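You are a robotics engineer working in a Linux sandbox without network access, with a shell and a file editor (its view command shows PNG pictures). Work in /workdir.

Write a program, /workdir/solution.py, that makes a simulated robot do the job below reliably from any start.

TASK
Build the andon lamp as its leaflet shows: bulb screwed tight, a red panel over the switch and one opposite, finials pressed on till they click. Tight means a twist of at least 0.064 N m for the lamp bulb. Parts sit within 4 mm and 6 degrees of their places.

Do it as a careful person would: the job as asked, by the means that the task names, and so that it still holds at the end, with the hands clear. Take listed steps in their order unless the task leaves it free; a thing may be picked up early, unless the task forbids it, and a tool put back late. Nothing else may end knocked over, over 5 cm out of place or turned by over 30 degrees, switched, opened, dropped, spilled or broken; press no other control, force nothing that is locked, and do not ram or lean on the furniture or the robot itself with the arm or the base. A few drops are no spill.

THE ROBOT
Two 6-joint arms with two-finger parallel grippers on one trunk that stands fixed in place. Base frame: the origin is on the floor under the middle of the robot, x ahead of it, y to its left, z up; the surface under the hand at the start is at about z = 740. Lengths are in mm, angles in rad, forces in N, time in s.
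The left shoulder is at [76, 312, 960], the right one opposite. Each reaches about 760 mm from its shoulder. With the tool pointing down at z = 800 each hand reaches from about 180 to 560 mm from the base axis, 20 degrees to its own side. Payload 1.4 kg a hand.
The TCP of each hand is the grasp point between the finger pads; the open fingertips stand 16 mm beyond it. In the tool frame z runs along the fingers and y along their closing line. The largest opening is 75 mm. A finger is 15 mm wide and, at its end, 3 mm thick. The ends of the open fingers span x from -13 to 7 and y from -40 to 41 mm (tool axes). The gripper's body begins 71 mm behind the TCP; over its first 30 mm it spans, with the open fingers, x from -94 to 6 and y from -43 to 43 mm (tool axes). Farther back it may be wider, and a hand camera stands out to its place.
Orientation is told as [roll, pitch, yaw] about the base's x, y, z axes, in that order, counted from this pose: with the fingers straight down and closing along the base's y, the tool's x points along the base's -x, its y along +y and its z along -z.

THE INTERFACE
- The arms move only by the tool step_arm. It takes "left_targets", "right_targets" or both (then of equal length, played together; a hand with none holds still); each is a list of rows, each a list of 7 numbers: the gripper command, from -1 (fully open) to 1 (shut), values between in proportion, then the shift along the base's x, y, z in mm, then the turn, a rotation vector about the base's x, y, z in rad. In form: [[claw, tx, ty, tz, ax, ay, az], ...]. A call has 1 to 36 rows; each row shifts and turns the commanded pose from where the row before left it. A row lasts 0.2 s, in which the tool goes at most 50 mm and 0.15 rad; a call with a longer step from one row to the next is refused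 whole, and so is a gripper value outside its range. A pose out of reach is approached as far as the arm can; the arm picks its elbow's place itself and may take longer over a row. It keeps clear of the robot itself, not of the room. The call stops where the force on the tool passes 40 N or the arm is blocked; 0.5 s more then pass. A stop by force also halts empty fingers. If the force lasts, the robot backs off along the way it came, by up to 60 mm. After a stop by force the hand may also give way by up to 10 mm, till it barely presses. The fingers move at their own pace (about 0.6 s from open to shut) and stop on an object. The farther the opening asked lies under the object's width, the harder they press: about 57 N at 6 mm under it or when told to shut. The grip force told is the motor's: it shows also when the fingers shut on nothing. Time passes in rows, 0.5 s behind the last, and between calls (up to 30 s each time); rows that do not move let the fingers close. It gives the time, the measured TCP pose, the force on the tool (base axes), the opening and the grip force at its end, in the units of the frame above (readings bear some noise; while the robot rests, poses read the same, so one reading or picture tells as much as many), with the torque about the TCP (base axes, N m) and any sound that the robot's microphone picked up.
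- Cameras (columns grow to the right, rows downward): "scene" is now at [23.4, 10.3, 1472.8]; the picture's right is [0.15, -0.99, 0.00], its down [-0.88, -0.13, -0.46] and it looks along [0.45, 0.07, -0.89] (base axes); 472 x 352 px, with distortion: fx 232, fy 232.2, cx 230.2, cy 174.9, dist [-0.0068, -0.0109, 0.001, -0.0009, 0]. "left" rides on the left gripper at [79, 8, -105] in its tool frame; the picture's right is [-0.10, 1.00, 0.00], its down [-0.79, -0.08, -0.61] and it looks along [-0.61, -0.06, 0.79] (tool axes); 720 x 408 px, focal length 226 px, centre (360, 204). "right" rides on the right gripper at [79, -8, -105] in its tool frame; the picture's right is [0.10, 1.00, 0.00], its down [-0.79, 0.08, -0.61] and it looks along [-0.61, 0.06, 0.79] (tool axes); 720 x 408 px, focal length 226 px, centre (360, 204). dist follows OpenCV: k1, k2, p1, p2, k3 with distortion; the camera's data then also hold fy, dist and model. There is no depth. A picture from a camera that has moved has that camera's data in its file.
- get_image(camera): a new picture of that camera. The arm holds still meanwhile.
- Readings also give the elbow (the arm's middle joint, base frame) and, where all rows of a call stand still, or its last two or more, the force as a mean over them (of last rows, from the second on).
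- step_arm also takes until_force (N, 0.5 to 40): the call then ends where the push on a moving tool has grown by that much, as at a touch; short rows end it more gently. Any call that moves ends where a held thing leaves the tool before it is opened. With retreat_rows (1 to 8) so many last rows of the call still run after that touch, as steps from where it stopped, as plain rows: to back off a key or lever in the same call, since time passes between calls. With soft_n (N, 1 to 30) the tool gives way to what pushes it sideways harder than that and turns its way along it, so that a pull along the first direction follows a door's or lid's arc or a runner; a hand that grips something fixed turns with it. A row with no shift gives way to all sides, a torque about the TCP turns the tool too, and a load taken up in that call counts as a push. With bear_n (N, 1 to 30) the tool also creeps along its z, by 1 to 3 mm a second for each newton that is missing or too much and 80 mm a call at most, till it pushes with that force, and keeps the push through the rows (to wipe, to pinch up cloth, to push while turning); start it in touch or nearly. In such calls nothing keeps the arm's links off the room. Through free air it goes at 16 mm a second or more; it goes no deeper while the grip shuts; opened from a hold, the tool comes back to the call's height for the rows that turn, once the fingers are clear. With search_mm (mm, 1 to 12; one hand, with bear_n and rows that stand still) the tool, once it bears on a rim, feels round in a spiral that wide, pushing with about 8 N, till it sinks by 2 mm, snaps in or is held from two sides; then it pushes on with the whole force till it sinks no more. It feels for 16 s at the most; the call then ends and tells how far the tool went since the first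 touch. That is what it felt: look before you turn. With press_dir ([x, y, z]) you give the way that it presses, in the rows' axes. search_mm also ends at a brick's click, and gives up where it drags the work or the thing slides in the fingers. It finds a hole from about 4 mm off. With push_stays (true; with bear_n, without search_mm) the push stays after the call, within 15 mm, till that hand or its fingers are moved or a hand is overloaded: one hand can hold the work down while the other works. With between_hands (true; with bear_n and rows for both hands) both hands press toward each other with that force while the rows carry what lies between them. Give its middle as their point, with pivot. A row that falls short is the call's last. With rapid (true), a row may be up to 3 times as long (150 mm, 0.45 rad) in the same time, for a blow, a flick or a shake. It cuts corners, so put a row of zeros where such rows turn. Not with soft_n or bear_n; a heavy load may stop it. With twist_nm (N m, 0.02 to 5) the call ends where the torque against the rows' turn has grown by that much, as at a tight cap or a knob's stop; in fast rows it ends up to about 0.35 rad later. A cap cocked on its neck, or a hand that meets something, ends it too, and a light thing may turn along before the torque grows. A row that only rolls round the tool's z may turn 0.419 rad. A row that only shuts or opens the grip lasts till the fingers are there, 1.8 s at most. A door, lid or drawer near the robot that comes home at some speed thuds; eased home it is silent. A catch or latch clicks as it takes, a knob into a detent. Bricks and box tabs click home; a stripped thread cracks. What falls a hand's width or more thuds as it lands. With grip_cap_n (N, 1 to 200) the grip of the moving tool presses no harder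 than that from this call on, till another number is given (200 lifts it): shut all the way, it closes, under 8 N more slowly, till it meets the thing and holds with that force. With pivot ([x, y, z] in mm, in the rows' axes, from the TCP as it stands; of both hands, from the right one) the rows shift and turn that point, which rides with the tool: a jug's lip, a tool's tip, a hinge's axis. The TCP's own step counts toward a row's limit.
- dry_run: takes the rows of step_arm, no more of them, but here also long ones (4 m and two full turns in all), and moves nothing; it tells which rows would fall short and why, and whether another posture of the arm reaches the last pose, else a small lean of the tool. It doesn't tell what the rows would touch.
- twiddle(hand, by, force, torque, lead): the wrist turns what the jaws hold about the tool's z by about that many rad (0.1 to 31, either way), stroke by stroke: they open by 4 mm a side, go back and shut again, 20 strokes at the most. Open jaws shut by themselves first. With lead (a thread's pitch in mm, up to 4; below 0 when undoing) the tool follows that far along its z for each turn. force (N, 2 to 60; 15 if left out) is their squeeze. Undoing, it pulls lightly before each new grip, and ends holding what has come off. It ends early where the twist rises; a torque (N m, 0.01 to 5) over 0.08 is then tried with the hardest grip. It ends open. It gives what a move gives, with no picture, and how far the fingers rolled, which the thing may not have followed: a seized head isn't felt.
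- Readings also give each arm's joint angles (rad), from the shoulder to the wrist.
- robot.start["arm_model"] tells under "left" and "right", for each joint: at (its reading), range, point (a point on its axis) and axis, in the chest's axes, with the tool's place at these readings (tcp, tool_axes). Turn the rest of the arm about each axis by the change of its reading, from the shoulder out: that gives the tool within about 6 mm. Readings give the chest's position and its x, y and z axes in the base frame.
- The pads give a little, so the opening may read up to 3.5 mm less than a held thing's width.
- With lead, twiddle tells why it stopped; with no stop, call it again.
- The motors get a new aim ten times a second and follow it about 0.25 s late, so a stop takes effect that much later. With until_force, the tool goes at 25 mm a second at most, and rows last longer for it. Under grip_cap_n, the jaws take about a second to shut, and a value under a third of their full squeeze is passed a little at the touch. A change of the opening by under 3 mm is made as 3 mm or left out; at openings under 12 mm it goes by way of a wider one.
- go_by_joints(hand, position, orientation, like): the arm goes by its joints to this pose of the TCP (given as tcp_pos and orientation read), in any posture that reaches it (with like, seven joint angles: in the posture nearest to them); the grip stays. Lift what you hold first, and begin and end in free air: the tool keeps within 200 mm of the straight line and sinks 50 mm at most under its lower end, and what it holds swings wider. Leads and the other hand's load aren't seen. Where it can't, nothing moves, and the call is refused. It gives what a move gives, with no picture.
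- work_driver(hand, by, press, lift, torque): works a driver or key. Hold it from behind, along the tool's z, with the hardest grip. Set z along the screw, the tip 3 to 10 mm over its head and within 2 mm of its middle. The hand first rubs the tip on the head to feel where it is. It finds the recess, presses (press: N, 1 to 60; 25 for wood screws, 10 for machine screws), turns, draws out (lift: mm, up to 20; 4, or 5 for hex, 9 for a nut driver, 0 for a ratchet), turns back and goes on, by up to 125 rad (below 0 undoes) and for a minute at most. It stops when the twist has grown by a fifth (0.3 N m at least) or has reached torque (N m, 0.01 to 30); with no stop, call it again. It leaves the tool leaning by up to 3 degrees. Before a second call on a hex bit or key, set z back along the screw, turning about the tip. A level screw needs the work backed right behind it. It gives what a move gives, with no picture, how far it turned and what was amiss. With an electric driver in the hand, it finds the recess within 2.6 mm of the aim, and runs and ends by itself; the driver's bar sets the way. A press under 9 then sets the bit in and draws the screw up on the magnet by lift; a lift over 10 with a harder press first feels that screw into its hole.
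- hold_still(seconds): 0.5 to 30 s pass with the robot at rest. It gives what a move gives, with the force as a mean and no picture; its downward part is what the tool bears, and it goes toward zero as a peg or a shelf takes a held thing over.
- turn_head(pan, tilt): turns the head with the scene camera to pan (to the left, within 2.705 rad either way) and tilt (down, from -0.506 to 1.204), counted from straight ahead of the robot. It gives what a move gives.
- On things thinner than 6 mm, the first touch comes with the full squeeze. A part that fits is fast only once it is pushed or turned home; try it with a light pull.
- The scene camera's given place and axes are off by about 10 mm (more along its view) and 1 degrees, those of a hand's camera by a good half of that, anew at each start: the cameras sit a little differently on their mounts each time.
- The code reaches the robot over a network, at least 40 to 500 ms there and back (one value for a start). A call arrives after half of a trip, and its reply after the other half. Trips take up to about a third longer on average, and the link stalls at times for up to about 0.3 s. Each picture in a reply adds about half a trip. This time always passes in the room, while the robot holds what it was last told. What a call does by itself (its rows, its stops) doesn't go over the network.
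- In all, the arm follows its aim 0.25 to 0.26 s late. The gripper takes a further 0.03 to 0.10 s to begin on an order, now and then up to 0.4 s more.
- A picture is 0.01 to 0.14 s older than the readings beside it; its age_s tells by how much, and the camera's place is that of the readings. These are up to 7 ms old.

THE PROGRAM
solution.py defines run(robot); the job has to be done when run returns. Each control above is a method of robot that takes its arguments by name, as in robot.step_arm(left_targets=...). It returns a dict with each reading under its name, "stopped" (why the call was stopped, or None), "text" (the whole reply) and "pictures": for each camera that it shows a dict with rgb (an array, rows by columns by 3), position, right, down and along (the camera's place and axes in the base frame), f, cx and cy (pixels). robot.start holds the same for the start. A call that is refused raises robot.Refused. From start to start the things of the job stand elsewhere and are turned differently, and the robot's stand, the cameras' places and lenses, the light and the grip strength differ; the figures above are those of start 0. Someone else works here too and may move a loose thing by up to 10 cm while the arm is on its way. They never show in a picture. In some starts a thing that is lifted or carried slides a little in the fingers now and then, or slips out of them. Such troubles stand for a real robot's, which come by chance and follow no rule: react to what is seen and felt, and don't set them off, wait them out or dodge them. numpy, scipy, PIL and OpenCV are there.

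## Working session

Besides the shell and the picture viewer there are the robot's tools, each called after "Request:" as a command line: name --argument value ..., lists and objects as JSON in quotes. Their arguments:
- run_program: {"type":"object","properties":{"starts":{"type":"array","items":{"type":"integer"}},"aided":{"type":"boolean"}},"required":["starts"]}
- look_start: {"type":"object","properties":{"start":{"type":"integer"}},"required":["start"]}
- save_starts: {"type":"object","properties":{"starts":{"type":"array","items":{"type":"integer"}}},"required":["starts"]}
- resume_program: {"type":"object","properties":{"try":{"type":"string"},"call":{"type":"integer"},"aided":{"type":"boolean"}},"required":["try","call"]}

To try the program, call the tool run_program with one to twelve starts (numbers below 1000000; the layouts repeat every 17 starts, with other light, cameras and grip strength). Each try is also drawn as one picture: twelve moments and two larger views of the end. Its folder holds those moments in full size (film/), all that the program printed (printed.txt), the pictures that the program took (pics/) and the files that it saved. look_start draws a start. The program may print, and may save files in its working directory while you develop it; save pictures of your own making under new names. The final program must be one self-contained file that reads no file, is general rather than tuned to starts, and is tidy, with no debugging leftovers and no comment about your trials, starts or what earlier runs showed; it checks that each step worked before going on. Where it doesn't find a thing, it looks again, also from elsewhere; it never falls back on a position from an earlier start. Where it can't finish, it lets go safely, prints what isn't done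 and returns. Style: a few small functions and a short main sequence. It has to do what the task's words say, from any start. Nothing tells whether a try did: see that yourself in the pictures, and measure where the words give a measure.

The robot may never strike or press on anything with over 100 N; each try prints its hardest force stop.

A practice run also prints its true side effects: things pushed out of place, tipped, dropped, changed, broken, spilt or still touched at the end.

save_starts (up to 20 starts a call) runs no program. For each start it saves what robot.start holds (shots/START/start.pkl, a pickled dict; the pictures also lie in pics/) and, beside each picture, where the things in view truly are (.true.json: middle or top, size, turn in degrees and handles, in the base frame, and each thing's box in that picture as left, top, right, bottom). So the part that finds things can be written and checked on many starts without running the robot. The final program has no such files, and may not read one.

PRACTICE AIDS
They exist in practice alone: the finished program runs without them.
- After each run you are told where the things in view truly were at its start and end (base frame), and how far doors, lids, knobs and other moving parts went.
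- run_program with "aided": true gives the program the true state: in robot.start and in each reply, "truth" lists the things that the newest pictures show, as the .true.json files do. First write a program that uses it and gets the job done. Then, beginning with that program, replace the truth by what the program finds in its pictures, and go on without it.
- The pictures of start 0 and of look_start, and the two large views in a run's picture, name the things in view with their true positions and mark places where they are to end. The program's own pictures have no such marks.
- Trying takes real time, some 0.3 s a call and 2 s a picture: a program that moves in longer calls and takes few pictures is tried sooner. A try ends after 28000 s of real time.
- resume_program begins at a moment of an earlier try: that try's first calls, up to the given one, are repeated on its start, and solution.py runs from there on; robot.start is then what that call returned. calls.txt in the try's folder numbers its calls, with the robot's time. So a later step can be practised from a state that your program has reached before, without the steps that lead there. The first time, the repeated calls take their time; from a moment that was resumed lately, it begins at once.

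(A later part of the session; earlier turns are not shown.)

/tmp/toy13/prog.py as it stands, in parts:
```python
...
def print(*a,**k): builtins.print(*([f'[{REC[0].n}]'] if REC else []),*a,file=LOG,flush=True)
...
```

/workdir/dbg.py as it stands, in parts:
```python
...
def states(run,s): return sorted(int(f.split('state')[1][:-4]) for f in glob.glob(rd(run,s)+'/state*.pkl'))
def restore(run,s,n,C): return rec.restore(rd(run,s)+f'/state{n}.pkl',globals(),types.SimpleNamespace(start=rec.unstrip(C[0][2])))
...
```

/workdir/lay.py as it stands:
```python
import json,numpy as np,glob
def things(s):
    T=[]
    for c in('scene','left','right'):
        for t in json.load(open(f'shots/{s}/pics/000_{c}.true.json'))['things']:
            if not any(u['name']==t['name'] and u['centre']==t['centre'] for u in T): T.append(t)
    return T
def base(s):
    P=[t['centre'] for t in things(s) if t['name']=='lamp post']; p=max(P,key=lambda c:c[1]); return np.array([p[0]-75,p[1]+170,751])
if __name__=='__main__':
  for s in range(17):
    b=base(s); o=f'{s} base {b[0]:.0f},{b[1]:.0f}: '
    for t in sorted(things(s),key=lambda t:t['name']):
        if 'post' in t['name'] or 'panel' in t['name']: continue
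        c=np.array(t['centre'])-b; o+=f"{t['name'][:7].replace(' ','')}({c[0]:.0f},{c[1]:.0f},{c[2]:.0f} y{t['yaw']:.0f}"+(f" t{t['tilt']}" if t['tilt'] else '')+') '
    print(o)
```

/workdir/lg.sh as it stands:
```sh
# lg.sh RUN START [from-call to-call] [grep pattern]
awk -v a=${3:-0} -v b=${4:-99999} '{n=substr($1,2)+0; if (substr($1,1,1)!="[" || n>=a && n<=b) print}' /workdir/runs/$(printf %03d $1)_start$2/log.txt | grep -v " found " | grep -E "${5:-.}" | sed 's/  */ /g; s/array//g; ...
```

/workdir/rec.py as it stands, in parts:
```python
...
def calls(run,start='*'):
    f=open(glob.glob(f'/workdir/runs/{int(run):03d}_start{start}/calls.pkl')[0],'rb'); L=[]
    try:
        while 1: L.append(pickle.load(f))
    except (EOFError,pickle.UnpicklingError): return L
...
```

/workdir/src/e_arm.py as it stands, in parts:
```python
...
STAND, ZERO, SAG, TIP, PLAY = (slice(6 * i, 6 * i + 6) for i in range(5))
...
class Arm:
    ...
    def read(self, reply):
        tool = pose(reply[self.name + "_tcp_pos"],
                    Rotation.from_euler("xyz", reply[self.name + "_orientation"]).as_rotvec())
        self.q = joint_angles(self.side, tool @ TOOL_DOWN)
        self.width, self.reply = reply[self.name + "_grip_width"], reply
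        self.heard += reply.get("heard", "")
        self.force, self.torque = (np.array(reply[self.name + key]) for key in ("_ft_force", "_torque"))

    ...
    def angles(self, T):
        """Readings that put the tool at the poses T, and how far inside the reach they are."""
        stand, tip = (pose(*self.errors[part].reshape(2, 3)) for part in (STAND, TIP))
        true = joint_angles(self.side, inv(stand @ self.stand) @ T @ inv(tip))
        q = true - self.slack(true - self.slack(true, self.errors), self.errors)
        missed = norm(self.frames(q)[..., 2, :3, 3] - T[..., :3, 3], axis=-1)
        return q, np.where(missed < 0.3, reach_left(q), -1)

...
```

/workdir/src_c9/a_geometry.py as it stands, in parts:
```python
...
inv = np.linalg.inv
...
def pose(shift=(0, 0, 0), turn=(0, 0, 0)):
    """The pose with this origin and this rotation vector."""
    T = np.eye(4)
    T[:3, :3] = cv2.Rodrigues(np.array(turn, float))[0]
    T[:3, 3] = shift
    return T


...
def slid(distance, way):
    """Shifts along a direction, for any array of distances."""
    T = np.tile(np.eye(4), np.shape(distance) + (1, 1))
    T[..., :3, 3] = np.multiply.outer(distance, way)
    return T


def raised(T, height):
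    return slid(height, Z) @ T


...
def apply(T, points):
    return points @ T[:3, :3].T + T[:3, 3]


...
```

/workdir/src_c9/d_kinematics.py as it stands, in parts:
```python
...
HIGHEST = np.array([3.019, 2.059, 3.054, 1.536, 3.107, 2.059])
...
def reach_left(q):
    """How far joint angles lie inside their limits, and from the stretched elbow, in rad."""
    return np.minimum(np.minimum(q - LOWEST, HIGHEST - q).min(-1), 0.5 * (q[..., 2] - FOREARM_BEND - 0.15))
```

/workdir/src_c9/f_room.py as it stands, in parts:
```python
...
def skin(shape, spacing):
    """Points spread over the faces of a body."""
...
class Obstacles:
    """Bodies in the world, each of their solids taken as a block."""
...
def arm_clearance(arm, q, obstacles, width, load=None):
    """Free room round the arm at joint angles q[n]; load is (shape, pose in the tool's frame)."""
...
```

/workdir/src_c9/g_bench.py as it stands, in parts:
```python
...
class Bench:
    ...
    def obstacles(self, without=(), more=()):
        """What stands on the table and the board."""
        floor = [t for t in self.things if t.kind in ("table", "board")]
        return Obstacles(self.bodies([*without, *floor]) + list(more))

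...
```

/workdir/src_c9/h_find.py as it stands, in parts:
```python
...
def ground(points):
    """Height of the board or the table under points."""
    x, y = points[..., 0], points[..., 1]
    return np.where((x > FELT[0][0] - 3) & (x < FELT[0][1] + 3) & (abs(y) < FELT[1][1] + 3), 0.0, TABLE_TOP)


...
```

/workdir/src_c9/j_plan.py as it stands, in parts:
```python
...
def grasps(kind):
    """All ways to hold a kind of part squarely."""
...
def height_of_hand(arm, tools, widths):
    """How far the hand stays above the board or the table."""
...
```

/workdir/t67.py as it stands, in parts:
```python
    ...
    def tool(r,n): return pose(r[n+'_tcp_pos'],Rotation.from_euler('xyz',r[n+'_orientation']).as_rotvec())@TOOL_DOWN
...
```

```bash
cd /workdir && cat > t76.py <<'E'
from dbg import *
for run,s,ns in [(25,80,(135,157,172,183,196,207)),(25,91,(112,)),(25,93,(155,)),(25,86,(94,111,128)),(25,90,(597,688)),(25,96,(602,615)),(25,83,(492,))]:
    C=rec.calls(run,s); S=states(run,s)
    for n in ns:
        b,_=restore(run,s,min(S,key=lambda k:abs(k-n)),C)
        a=b.arms['right_targets' in C[n][1]]; a.read(C[n][2]); T=a.tool
        P=np.concatenate([apply(T@pose(sg*a.width/2*Y),skin(f,2)) for f,sg in zip(a.fingers,(1,-1))]); h=P[:,2]-ground(P); k=h.argmin()
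        print(s,n,a.name,'tcp',T[:3,3].round(),'tilt %.0f'%np.degrees(np.arccos(-T[2,2])),'skin h %.1f'%h[k],P[k].round(),'corner h %.1f'%height_of_hand(a,T[None],np.array([a.width]))[0],'q',(a.q*100).round(), 'room %.1f'%arm_clearance(a,a.q[None],Obstacles([(b.base.shape,b.base.pose)]),a.width)[0])
E
OMP_NUM_THREADS=1 python t76.py; cat /tmp/a.txt /tmp/b.txt
```

```text
80 135 left tcp [-7. 47. 31.] tilt 5 skin h 15.0 [-11.  14.  15.] corner h 15.0 q [ 51. 111.  91. 101. 158.  53.] room 1.8
80 157 left tcp [135.  31.  16.] tilt 36 skin h 9.6 [127.  17.  10.] corner h 10.3 q [ 46. 120.  87.  39. 161.  12.] room -8.2
80 172 left tcp [132.  25.  17.] tilt 36 skin h 11.7 [137.  41.   1.] corner h 11.7 q [ 50. 127.  70.  54. 183.  45.] room -6.0
80 183 left tcp [133.  24.   9.] tilt 36 skin h 3.7 [136.  40.  -7.] corner h 3.7 q [ 51. 134.  59.  62. 189.  56.] room -9.0
80 196 left tcp [134.  27.  10.] tilt 36 skin h 2.0 [128.  12.   2.] corner h 4.3 q [ 46. 122.  85.  39. 163.  14.] room -12.1
80 207 left tcp [130.  28.  12.] tilt 36 skin h 0.5 [128.  14.   0.] corner h 6.2 q [ 47. 120.  87.  39. 169.  22.] room -9.5
91 112 right tcp [137. -64.  18.] tilt 27 skin h 10.9 [135. -49.  -0.] corner h 10.9 q [ 57. 123.  74.  67. 179.  22.] room 13.8
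93 155 left tcp [ -63. -254.   31.] tilt 5 skin h 14.5 [ -81. -238.   15.] corner h 14.5 q [ 74. 123.  69. 115. 148. 181.] room 16.0
86 94 left tcp [130.  39.  19.] tilt 37 skin h 13.0 [127.  69.  13.] corner h 13.7 q [ 48. 123.  80.  50. 186.  39.] room -8.0
86 111 left tcp [134.  39.  21.] tilt 39 skin h 15.3 [140.  70.   4.] corner h 15.3 q [ 48. 119.  90.  39. 182.  34.] room -11.2
86 128 left tcp [132.  41.  15.] tilt 35 skin h 9.7 [136.  10.  -1.] corner h 9.7 q [ 47. 127.  72.  55. 181.  34.] room -5.0
90 597 right tcp [ 50.  55. 208.] tilt 25 skin h 191.4 [ 56.  40. 191.] corner h 191.4 q [ 64.  82.  75. 110. 170.  37.] room 16.0
90 688 left tcp [-216.  -14.   17.] tilt 5 skin h 0.2 [-208.    2.    0.] corner h 0.2 q [105.  87. 144.  88. 154.  79.] room 16.0
96 602 right tcp [-225.   -1.   17.] tilt 10 skin h 4.6 [-208.   10.    5.] corner h 11.1 q [ 95.  68. 185.  62. 137. 150.] room 16.0
96 615 right tcp [-222.    2.   21.] tilt 15 skin h 1.6 [-209.   -1.    2.] corner h 1.7 q [101.  81. 156.  77. 129.  -1.] room 11.7
83 492 left tcp [  26. -188.   28.] tilt 25 skin h 10.8 [  21. -173.   11.] corner h 10.7 q [  96.  121.   86.   92.  198. -182.] room 16.0
81 288 289
84 333 334
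91 391 392
```

```bash
cd /workdir && cat > t66.py <<'E'
from dbg import *
np.set_printoptions(precision=2,suppress=True,linewidth=200)
for s,n in ((94,483),(93,460),(86,494),(84,528)):
  C=rec.calls(25,s); b,seats=restore(25,s,n,C); b.seats=seats
  p=max([t for t in b.things if t.kind=='cream panel' and not t.seated],key=lambda t:t.pose[0,3]); print(s,p.pose[:3,3],inv(b.arms[0].stand)[:3,3],b.arms[0].errors[ZERO],b.arms[0].errors[STAND])
  h=grasps('cream panel'); tool=p.pose@h['tool']; ok=tool[:,2,2]<.05; h,tool=h[ok],tool[ok]; ob=b.obstacles([p])
  arm=b.arms[0]
  back=-h['approach']; q,reach=arm.angles(np.stack([tool,tool@slid(back/2,Z),tool@slid(back,Z),raised(tool,15),raised(tool,30)]))
  ex=(q[...,3]-HIGHEST[3]).max(0); good=(reach>-1).all(0)&(reach_left(q-[0,0,0,1,0,0]).min(0)>0.03)
  room=arm_clearance(arm,np.nan_to_num(q).reshape(-1,6),ob,17).reshape(5,-1).min(0)
  for k in [k for k in np.argsort(ex) if good[k]][:5]: print('  ',h['middle'][k],np.degrees(np.arctan2(tool[k,1,2],-tool[k,2,2])).round(),np.sign(tool[k,0,1]),q[0,k],q[:,k,3]-HIGHEST[3],room[k].round(1))
E
OMP_NUM_THREADS=1 python t66.py; cat t26.py; python lay.py | head -20
```

```text
94 [ 53. 170.  62.] [507.29  95.07 751.  ] [ 0.   -0.01  0.   -0.09 -0.01  0.02] [-2.65 -1.38  6.78 -0.   -0.02 -0.01]
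93 [ 53. 170.  62.] [477.96 139.96 751.  ] [0.   0.   0.01 0.04 0.   0.  ] [ 1.71 -9.05  5.36  0.   -0.02 -0.02]
   [32.  0. 53.] 5.0 1.0 [ 0.01  0.88  1.    1.23  1.66 -1.56] [-0.31 -0.22 -0.12 -0.25 -0.19] 16.0
   [32.  0. 38.] 5.0 1.0 [ 0.01  0.89  1.04  1.18  1.66 -1.56] [-0.36 -0.25 -0.12 -0.31 -0.25] 16.0
   [32.  0. 53.] 10.0 1.0 [ 0.04  0.89  1.01  1.22  1.75 -1.52] [-0.32 -0.22 -0.12 -0.26 -0.2 ] 16.0
   [32.  0. 38.] 10.0 1.0 [ 0.04  0.9   1.05  1.17  1.75 -1.52] [-0.37 -0.25 -0.12 -0.32 -0.26] 16.0
   [-32.   0.  53.] 0.0 -1.0 [-0.07  0.88  0.98  1.24  1.57  1.5 ] [-0.3  -0.21 -0.12 -0.24 -0.18] 16.0
86 [ 53. 170.  62.] [496.18  -0.84 751.  ] [ 0.   -0.   -0.    0.02  0.02  0.04] [10.56 -3.88  1.95 -0.   -0.01 -0.  ]
   [-32.   0.  53.] -45.0 1.0 [ 0.14  0.88  1.07  1.03  0.77 -1.41] [-0.51 -0.4  -0.29 -0.46 -0.4 ] 16.0
   [-32.   0.  53.] -50.0 1.0 [ 0.11  0.88  1.1   1.    0.68 -1.43] [-0.54 -0.42 -0.28 -0.49 -0.43] 16.0
   [-32.   0.  53.] -40.0 1.0 [ 0.16  0.88  1.03  1.06  0.86 -1.38] [-0.47 -0.37 -0.26 -0.42 -0.36] 16.0
   [-32.   0.  53.] -35.0 -1.0 [0.05 0.93 1.13 1.03 0.93 1.6 ] [-0.51 -0.39 -0.26 -0.46 -0.41] 16.0
   [-32.   0.  53.] -40.0 -1.0 [0.03 0.94 1.15 1.   0.85 1.58] [-0.54 -0.41 -0.26 -0.49 -0.44] 16.0
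84 [ 53. 170.  62.] [497.4  150.73 751.  ] [ 0.   -0.    0.    0.05  0.01  0.04] [21.34  2.71  0.24  0.   -0.01 -0.01]
   [32.  0. 53.] 5.0 1.0 [ 0.02  0.86  1.03  1.19  1.65 -1.59] [-0.34 -0.25 -0.16 -0.29 -0.23] 16.0
   [32.  0. 38.] 5.0 1.0 [ 0.02  0.87  1.08  1.14  1.65 -1.59] [-0.39 -0.28 -0.16 -0.34 -0.29] 16.0
   [32.  0. 53.] 10.0 1.0 [ 0.05  0.87  1.04  1.19  1.74 -1.56] [-0.35 -0.26 -0.16 -0.3  -0.24] 16.0
   [32.  0. 38.] 10.0 1.0 [ 0.05  0.88  1.08  1.13  1.74 -1.56] [-0.4  -0.29 -0.16 -0.35 -0.3 ] 16.0
   [32.  0. 38.] 0.0 1.0 [-0.01  0.86  1.07  1.16  1.56 -1.63] [-0.38 -0.27 -0.15 -0.33 -0.27] 16.0
"""planner-only run of the whole job, with the real flow"""
import builtins,t16
from t16 import *
G=fake.__globals__['Bench'].__init__.__globals__
def tl(T,h): return round(np.degrees(np.arccos(-(T@h['tool'])[2,2].clip(-1,1))))
def carry(b,m,seat=None):
    global o
    if m.cost==np.inf: o+=' --'; raise Setback('none')
    p=m.part; sk=m.hold['width']>m.hold['narrow']
    if m.cost>7 or m.rest is not None: o+=f" {p.kind[:3]}{'>%d'%m.rest if m.rest is not None else ':'}{m.arm.name[0]}{m.cost:.0f}({tl(p.pose,m.hold)},{tl(m.goal,m.hold)}{' sk'*int(sk)})"
    if m.rest is not None: p.pose=m.ends; p.rest=m.rest
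    else: p.pose=seat.pose; p.seated=True; p.rest=None; seat.part=p
def slide_base(b,goal):
    global o
    m=best_move(b,b.base,first_holds(b,b.base),goal[None],0); o+=f' base{goal[0,3]:.0f}:{m.cost:.0f}'; b.base.pose=goal
G.update(carry=carry,slide_base=slide_base,print=lambda *a:0)
for s in map(int,sys.argv[1:]):
    b=fake(s); b.robot.Refused=KeyError; o=''; t0=time.time()
    try: persist(make_room,b,tries=9)
    except DeadEnd: o+=' ROOM!'
    o+=' |'
    for seat in b.seats:
        if any(t.kind==seat.kind and not t.seated for t in b.things):
            try: persist(fill,b,seat,tries=4)
            except DeadEnd: o+=f' {seat.kind.upper()}!'; b.things.remove([t for t in b.things if t.kind==seat.kind and not t.seated][0])
    print(s,lay.base(s)[:2],'%.0fs'%(time.time()-t0),o,flush=True)
0 base 440,50: battery(-183,-67,8 y159) brassf(12,-107,9 y-174) bulbho(-192,-248,15 y-104) lampbu(19,-360,16 y30 t90) lipped(43,424,11 y-82) lipped(-58,445,11 y36) plainr(-50,275,5 y0) plainr(-50,320,5 y0) 
1 base 490,0: battery(138,41,4 y91 t38) brassf(-42,146,9 y93) bulbho(-184,-199,15 y-123) lampbu(-164,-284,16 y55 t90) lipped(73,358,11 y-75) lipped(-63,502,0 y-21) plainr(-101,271,5 y-12) plainr(-131,419,5 y172) 
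2 base 490,50: battery(174,38,-3 y89) brassf(30,-136,9 y150) bulbho(149,-223,11 y140 t11) lampbu(7,-457,13 y-71 t123) lipped(41,366,11 y-6) lipped(-139,434,11 y-129) plainr(-50,275,5 y0) plainr(35,457,3 y-157 t13) 
3 base 490,50: battery(-43,-264,8 y-60) brassf(-116,-17,9 y110) bulbho(-188,-240,15 y-138) lampbu(-182,-360,16 y23 t90) lipped(34,356,11 y177) lipped(-37,505,0 y31) plainr(-50,275,5 y0) plainr(-50,320,5 y0) 
4 base 440,150: battery(-130,52,8 y-76) brassf(125,-204,9 y-29) bulbho(-176,-26,15 y-44) lampbu(-164,-288,16 y-79 t90) lipped(-50,365,11 y0) lipped(-18,476,-2 y17 t90) plainr(-183,349,5 y81) plainr(-50,320,5 y0) 
5 base 440,-50: battery(-123,-253,8 y-76) brassf(-222,-11,-3 y-128 t90) bulbho(-214,-114,14 y127 t15) lampbu(114,-319,16 y-60 t90) lipped(-88,373,11 y67) lipped(81,346,11 y-69) plainr(-50,275,5 y0) plainr(9,529,-6 y-147) 
6 base 440,50: battery(-198,-178,8 y178) brassf(142,-66,-3 y-71 t104) bulbho(-61,-238,15 y-59) lampbu(15,-373,16 y-14 t90) lipped(59,419,11 y40) lipped(-108,478,-2 y-179 t90) plainr(-50,275,5 y0) plainr(-89,322,5 y179) 
7 base 490,-50: battery(-159,-39,8 y-147) brassf(-16,-154,9 y-28) bulbho(162,-180,10 y-108 t12) lampbu(10,-411,16 y-99 t90) lipped(-50,365,11 y0) lipped(10,464,7 y60 t11) plainr(-50,275,5 y0) plainr(-50,320,5 y0) 
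8 base 490,150: battery(-180,-81,8 y75) brassf(-121,47,9 y-85) bulbho(-92,-154,15 y-159) lampbu(4,-380,16 y62 t90) lipped(-5,472,-2 y-176 t90) lipped(-50,410,11 y0) plainr(5,275,5 y175) plainr(-83,326,5 y-8) 
9 base 490,100: battery(-177,-156,8 y-167) brassf(-62,-207,9 y-7) bulbho(-99,-270,15 y-21) lampbu(-6,-383,16 y14 t90) lipped(-50,365,11 y0) lipped(-50,410,11 y0) plainr(-50,275,5 y0) plainr(-35,520,-2 y152 t90) 
10 base 490,150: battery(-96,-182,8 y107) brassf(-204,-196,9 y-2) bulbho(8,-238,15 y125) lampbu(-62,-325,16 y74 t90) lipped(-50,365,11 y0) lipped(-43,467,7 y-133 t11) plainr(-50,275,5 y0) plainr(-50,320,5 y0) 
11 base 440,50: battery(-169,-201,8 y92) brassf(-177,-12,9 y-116) bulbho(-35,-211,15 y-37) lampbu(19,-388,16 y66 t90) lipped(-80,330,11 y174) lipped(-50,410,11 y0) plainr(-50,275,5 y0) plainr(21,513,-6 y-18) 
12 base 490,0: battery(-168,-86,8 y9) brassf(-128,77,9 y95) bulbho(-199,-261,15 y99) lampbu(-67,-408,16 y-18 t90) lipped(-146,392,11 y-177) lipped(-121,488,3 y30 t90) plainr(-50,275,5 y0) plainr(-109,322,5 y5) 
13 base 440,50: battery(-170,-245,8 y171) brassf(111,-188,9 y-135) bulbho(8,-270,15 y100) lampbu(122,-289,16 y86 t94) lipped(-57,483,0 y31) lipped(-50,410,11 y0) plainr(-50,275,5 y0) plainr(-124,351,5 y-177) 
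14 base 440,0: battery(118,72,8 y-126) brassf(-201,20,9 y93) bulbho(-19,-220,15 y151) lampbu(88,-402,16 y24 t90) lipped(-161,367,11 y90) lipped(-32,390,11 y13) plainr(15,293,5 y150) plainr(-13,513,-6 y-154) 
15 base 440,100: battery(-103,-213,8 y-64) brassf(-175,6,9 y139) bulbho(-198,-182,15 y-60) lampbu(-185,-303,16 y-61 t90) lipped(69,382,11 y89) lipped(-52,508,0 y-66) plainr(-50,275,5 y0) plainr(-50,320,5 y0) 
16 base 490,150: battery(-61,-214,8 y-109) brassf(152,-138,-2 y15) bulbho(-194,-130,15 y50) lampbu(-170,-335,16 y175 t90) lipped(13,410,11 y-53) lipped(-86,500,0 y180) plainr(-50,275,5 y0) plainr(-50,320,5 y0) 
```

```bash
cd /workdir && cat > t77.py <<'E'
from dbg import *
np.set_printoptions(precision=2,suppress=True,linewidth=200)
run=int(sys.argv[1])
for s in map(int,sys.argv[2:]):
  C=rec.calls(run,s); S=states(run,s)
  for n in S[1::max(1,len(S)//4)]+S[-1:]:
    b,seats=restore(run,s,n,C)
    print(s,n,*[(inv(pose(*a.errors[STAND].reshape(2,3))@a.stand)[:3,3].round(1),(a.errors[STAND][3:]*1e3).round(),(a.errors[ZERO]*1e3).round()) for a in b.arms])
E
OMP_NUM_THREADS=1 python t77.py 25 94 93 84 | sed 's/array//g; s/  */ /g'; W=170 ./lg.sh 25 94 483 520 | head -30
```

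```text
94 110 (([510. , 96.8, 745.3]), ([ -1., -15., -15.]), ([ 4., -6., -1., -89., -9., 20.])) (([479.8, 93.5, 745.3]), ([ 3., -10., -18.]), ([ -4., -2., 4., 23., 16., -46.]))
94 178 (([510. , 96.4, 745.2]), ([ -1., -16., -13.]), ([ 4., -4., -1., -90., -10., 20.])) (([480.1, 93.5, 744.5]), ([ 3., -11., -17.]), ([ -4., -0., 4., 22., 16., -45.]))
94 339 (([510. , 96.4, 745. ]), ([ -1., -16., -13.]), ([ 3., -5., -0., -90., -9., 20.])) (([480.2, 93.4, 744.7]), ([ 3., -11., -17.]), ([ -4., 0., 5., 23., 16., -45.]))
94 426 (([510. , 96.4, 745. ]), ([ -1., -16., -13.]), ([ 3., -5., -0., -90., -9., 20.])) (([480.2, 93.5, 745. ]), ([ 2., -12., -16.]), ([ -4., -1., 5., 25., 15., -45.]))
94 483 (([509.8, 96.4, 744.2]), ([ -1., -17., -13.]), ([ 4., -6., 2., -94., -9., 19.])) (([480.2, 93.5, 745. ]), ([ 2., -12., -16.]), ([ -4., -1., 5., 25., 15., -45.]))
93 75 (([475.9, 149.2, 745.8]), ([ 0., -21., -20.]), ([ 4., 3., 3., 35., 3., 2.])) (([491.5, 146.3, 749. ]), ([ 3., -5., -8.]), ([-1., -2., -0., 9., 21., 47.]))
93 334 (([476.1, 149. , 745.8]), ([ 0., -21., -20.]), ([ 4., 2., 4., 36., 2., 2.])) (([489.9, 147.6, 747.3]), ([ 3., -10., -10.]), ([-1., -1., -1., 8., 17., 46.]))
93 436 (([476.2, 149. , 745.6]), ([ 0., -21., -20.]), ([ 4., 3., 6., 35., 2., 2.])) (([490. , 147.6, 748. ]), ([ 2., -10., -10.]), ([-1., -3., -2., 9., 16., 45.]))
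93 529 (([476.2, 148.9, 746. ]), ([ 0., -21., -20.]), ([ 4., 2., 6., 35., 2., 2.])) (([490. , 147.6, 748. ]), ([ 2., -10., -10.]), ([-1., -3., -2., 9., 16., 45.]))
93 650 (([476.2, 149. , 746.1]), ([ 0., -21., -20.]), ([ 4., 1., 6., 36., 2., 2.])) (([490. , 147.6, 748. ]), ([ 2., -10., -10.]), ([-1., -3., -2., 9., 16., 45.]))
84 76 (([475.9, 148.3, 748.8]), ([ 1., -9., -13.]), ([ 2., -0., 2., 47., 7., 40.])) (([493.1, 149.1, 747.3]), ([-2., -9., -8.]), ([ -2., -1., -0., -12., 12., 18.]))
84 162 (([475.9, 148.2, 749.5]), ([ 2., -8., -13.]), ([ 2., -0., 2., 47., 6., 40.])) (([493.3, 148.6, 747.7]), ([ -3., -10., -7.]), ([ -2., -1., -0., -12., 12., 19.]))
84 286 (([476. , 148.2, 749.4]), ([ 2., -8., -13.]), ([ 2., 1., 3., 46., 6., 40.])) (([492.1, 148.4, 746.8]), ([ -2., -14., -8.]), ([ -2., 2., 0., -11., 11., 19.]))
84 322 (([476. , 148.2, 749.4]), ([ 2., -8., -13.]), ([ 2., 0., 3., 46., 6., 40.])) (([492.1, 148.8, 746.8]), ([ -2., -13., -8.]), ([ -2., 2., 0., -12., 11., 19.]))
84 358 (([476. , 148.2, 749.4]), ([ 2., -8., -13.]), ([ 2., 0., 3., 46., 6., 40.])) (([491.6, 148.4, 745.4]), ([ -1., -15., -8.]), ([ -2., 3., 1., -12., 11., 19.]))
84 528 (([476.1, 148. , 750.9]), ([ 2., -8., -13.]), ([ 2., -3., 3., 51., 6., 40.])) (([491.6, 148.4, 745.4]), ([ -1., -15., -8.]), ([ -2., 3., 1., -12., 11., 19.]))
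[483] check 0.69 0.66 479 [0.1 0.2 0.3 5 0.3 -2] 0.69 469 [1.7 0.4 0.7 6.6 -1 -2.5] (([2.2, 0.6, 0.2]), 2.0, 0)
[483] == cream panel [0 -55] call 483 t=1590 cpu=391
[483] setback: no hand finds a way to do it
[485] examined cream panel [53 170 62] [(np.float64(0.53), 211)] (([53., 169., 63]), None, 0, 2, np.float64(0.56), np.float64(0.33), (([2.1, 0.8, -0.8]), -90.0, 0))
[487] examined cream panel [53 169 63] [(np.float64(0.53), 211), (np.float64(0.36), 177)] (([54., 169., 63]), None, 0, 3, np.float64(0.6), np.float64(0.36), (([1 , 1.3, -
[487] setback: no hand finds a way to do it
[489] examined cream panel [54 169 63] [(np.float64(0.47), 200)] (([54., 169., 64]), None, 0, 2, np.float64(0.8), np.float64(0.48), (([1 , 1.1, -2.1]), -90.0, 0))
[491] examined cream panel [54 169 64] [(np.float64(0.47), 199), (np.float64(0.56), 211)] (([54., 170., 62]), None, 0, 0, np.float64(0.63), np.float64(0.38), (([1 , 0.4, 
[491] setback: no hand finds a way to do it
[493] examined cream panel [54 170 62] [(np.float64(0.58), 222)] (([55., 169., 62]), None, 0, 1, np.float64(0.62), np.float64(0.37), (([0.2, 0.9, -0.2]), -90.0, 0))
[495] examined cream panel [55 169 62] [(np.float64(0.58), 222), (np.float64(0.67), 217)] (([55., 169., 61]), None, 0, 0, np.float64(0.66), np.float64(0.4), (([0.2, 0.6, 
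[495] setback: no hand finds a way to do it
[497] examined cream panel [55 169 61] [(np.float64(0.54), 211)] (([55., 170., 60]), None, 0, 0, np.float64(0.72), np.float64(0.43), (([0.2, -0.1, 1.5]), -90.0, 0))
[499] examined cream panel [55 170 60] [(np.float64(0.54), 212), (np.float64(0.64), 203)] (([55., 170., 60]), None, 0, 0, np.float64(0.76), np.float64(0.45), (([-0.1, -0.
[499] setback: no hand finds a way to do it
[501] examined cream panel [55 170 60] [(np.float64(0.55), 208)] (([55., 170., 61]), None, 0, 0, np.float64(0.65), np.float64(0.39), (([0.4, 0.4, 1.5]), -90.0, 0))
[503] examined cream panel [55 170 61] [(np.float64(0.55), 208), (np.float64(0.67), 169)] (([56., 169., 60]), None, 0, 0, np.float64(0.76), np.float64(0.45), (([-0.5, 0.8
[503] setback: no hand finds a way to do it
[505] examined cream panel [56 169 60] [(np.float64(0.6), 218)] (([55., 170., 60]), None, 0, 0, np.float64(0.7), np.float64(0.42), (([0.4, 0 , 1.8]), -90.0, 0))
[507] examined cream panel [55 170 60] [(np.float64(0.6), 217), (np.float64(0.52), 203)] (([54., 169., 60]), None, 0, 0, np.float64(0.66), np.float64(0.4), (([0.7, 1 , 1.
[507] setback: no hand finds a way to do it
[509] examined cream panel [54 169 60] [(np.float64(0.57), 205)] (([54., 170., 60]), None, 0, 1, np.float64(0.65), np.float64(0.39), (([0.5, 0.3, 2.3]), -90.0, 0))
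[511] examined cream panel [54 170 60] [(np.float64(0.57), 206), (np.float64(0.49), 200)] (([55., 170., 61]), None, 0, 0, np.float64(0.74), np.float64(0.45), (([0.3, 0 , 
[511] setback: no hand finds a way to do it
[513] examined cream panel [55 170 61] [(np.float64(0.57), 204)] (([54., 169., 61]), None, 0, 1, np.float64(0.48), np.float64(0.29), (([0.7, 1.3, 0.7]), -90.0, 0))
[515] examined cream panel [54 169 61] [(np.float64(0.57), 204), (np.float64(0.54), 228)] (([55., 169., 62]), None, 0, 1, np.float64(0.63), np.float64(0.38), (([0.5, 0.7,
[515] setback: no hand finds a way to do it
[517] examined cream panel [55 169 62] [(np.float64(0.55), 223)] (([55., 169., 63]), None, 0, 1, np.float64(0.79), np.float64(0.48), (([-0.3, 0.8, -1.5]), -90.0, 0))
[519] examined cream panel [55 169 63] [(np.float64(0.55), 222), (np.float64(0.53), 203)] (([56., 169., 63]), None, 0, 1, np.float64(0.73), np.float64(0.44), (([-0.6, 1.1
[519] setback: no hand finds a way to do it
```

```bash
cd /workdir && cp -r src src_c10 && grep -n "FELT\b" src/*.py | head; grep -n '"board"' src/b_parts.py; grep -n "^def box" -A8 src/*.py; grep -n "POSSIBLE\b.*=" src/*.py; grep -n '"finial"' src/b_parts.py; sed -n 1,30p t16.py; cat ed.py
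```

```text
src/b_parts.py:7:FELT = (-206.0, 124.8), (-445.5, 445.5)
src/b_parts.py:76:    "board": Shape(box("felt", *FELT, (-1, 0)) + box("light", (-209.4, 128.2), 897.8, (TABLE_TOP, -2))),
src/h_find.py:8:    return np.where((x > FELT[0][0] - 3) & (x < FELT[0][1] + 3) & (abs(y) < FELT[1][1] + 3), 0.0, TABLE_TOP)
76:    "board": Shape(box("felt", *FELT, (-1, 0)) + box("light", (-209.4, 128.2), 897.8, (TABLE_TOP, -2))),
src/a_geometry.py:93:def box(material, x, y, z):
src/a_geometry.py-94-    """A block; each span is (from, to), or a width that is centred on zero."""
src/a_geometry.py-95-    spans = [(-s / 2, s / 2) if np.isscalar(s) else s for s in (x, y, z)]
src/a_geometry.py-96-    return [(material, np.array(list(itertools.product(*spans)), float))]
src/a_geometry.py-97-
src/a_geometry.py-98-
src/a_geometry.py-99-def lathe(material, profile, at=(0, 0)):
src/a_geometry.py-100-    """A round body along z from a profile of (diameter, height) pairs."""
src/a_geometry.py-101-    a = np.arange(16) * np.pi / 8
src/i_detect.py:21:SURE, LIKELY, POSSIBLE = 0.42, 0.3, 0.15
91:    "finial": Shape(lathe("brass", [(15.6, -9.1), (15.6, 2), (14, 4.8), (9.6, 7.7), (1, 9.2)])
from dat import *
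def fake(s):
    st=pickle.load(open(f'shots/{s}/start.pkl','rb')); b=Bench(types.SimpleNamespace(start=st)); v=View(st['pictures']['scene']); O=pose(-lay.base(s))
    for a in b.arms: a.stand=O; a.q=a.aim=PARKED
    if not b.find_board(v): v.pose=O@v.told
    for a in b.arms: a.stand=O; a.errors[9]=float(os.environ.get('J4',0))
    b.find_leaflet(v)
    for t in [t for t in lay.things(s) if 'finial' not in t['name']]+pickle.load(open('/workdir/finials.pkl','rb'))[s]:
        k=NAMES[t['name']]
        if k=='post' or 'panel' in k: continue
        T=pose(np.array(t['centre'])-lay.base(s),np.radians(t['yaw'])*Z)
        if t['tilt']>60: T=T@pose(turn=np.radians(t['tilt'])*(X if 'rail' in k else Y))
        elif t['tilt']>25: T=T@pose(turn=-np.radians(t['tilt'])*X*np.sign(np.sin(np.radians(t['yaw'])))*-1)
        else: T=raised(T,max(0,-Obstacles([(SHAPES[k],np.eye(4)) for k in ("table","board")]).clearance(SHAPES[k],T[None],4)[0]))
        b.things.append(Thing(k,T)); b.things[-1].rest=0
    return b
if __name__=='__main__':
  for s in map(int,sys.argv[1:]):
    b=fake(s); o=''; t0=time.time()
    for seat in lamp_seats(b.base)[:-3]:
        parts=[t for t in b.things if t.kind==seat.kind and not t.seated]
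        opts=[first_holds(b,p) for p in parts[:2]]
        pl,p=min([(seat.best_move(b,p,op),p) for p,op in zip(parts,opts)],key=lambda a:a[0].cost)
        if np.isfinite(pl.cost):
            g=pl.hold['tool']; tl=lambda T:round(np.degrees(np.arccos(-(T@g)[2,2].clip(-1,1))))
            if pl.cost>8 or len(sys.argv)<3: o+=f' {p.kind[:3]}:{pl.arm.name[0]}{pl.cost:.0f}({tl(p.pose)},{tl(pl.goal)})'
        else: o+=f" {p.kind[:3].upper()}:--{''.join(a.name[0] for op in opts for a,_ in op)}"
        p.pose=seat.local; p.seated=True; seat.part=p
    print(s,lay.base(s)[:2],'%.0fs'%(time.time()-t0),o,flush=True)
def sub(f,a,b):
    f='/workdir/'+f; s=open(f).read(); assert a in s,(f,a); open(f,'w').write(s.replace(a,b))
def between(f,a,b,new):
    f='/workdir/'+f; s=open(f).read(); i=s.index(a); j=s.index(b,i) if b else len(s); open(f,'w').write(s[:i]+new+s[j:])
```

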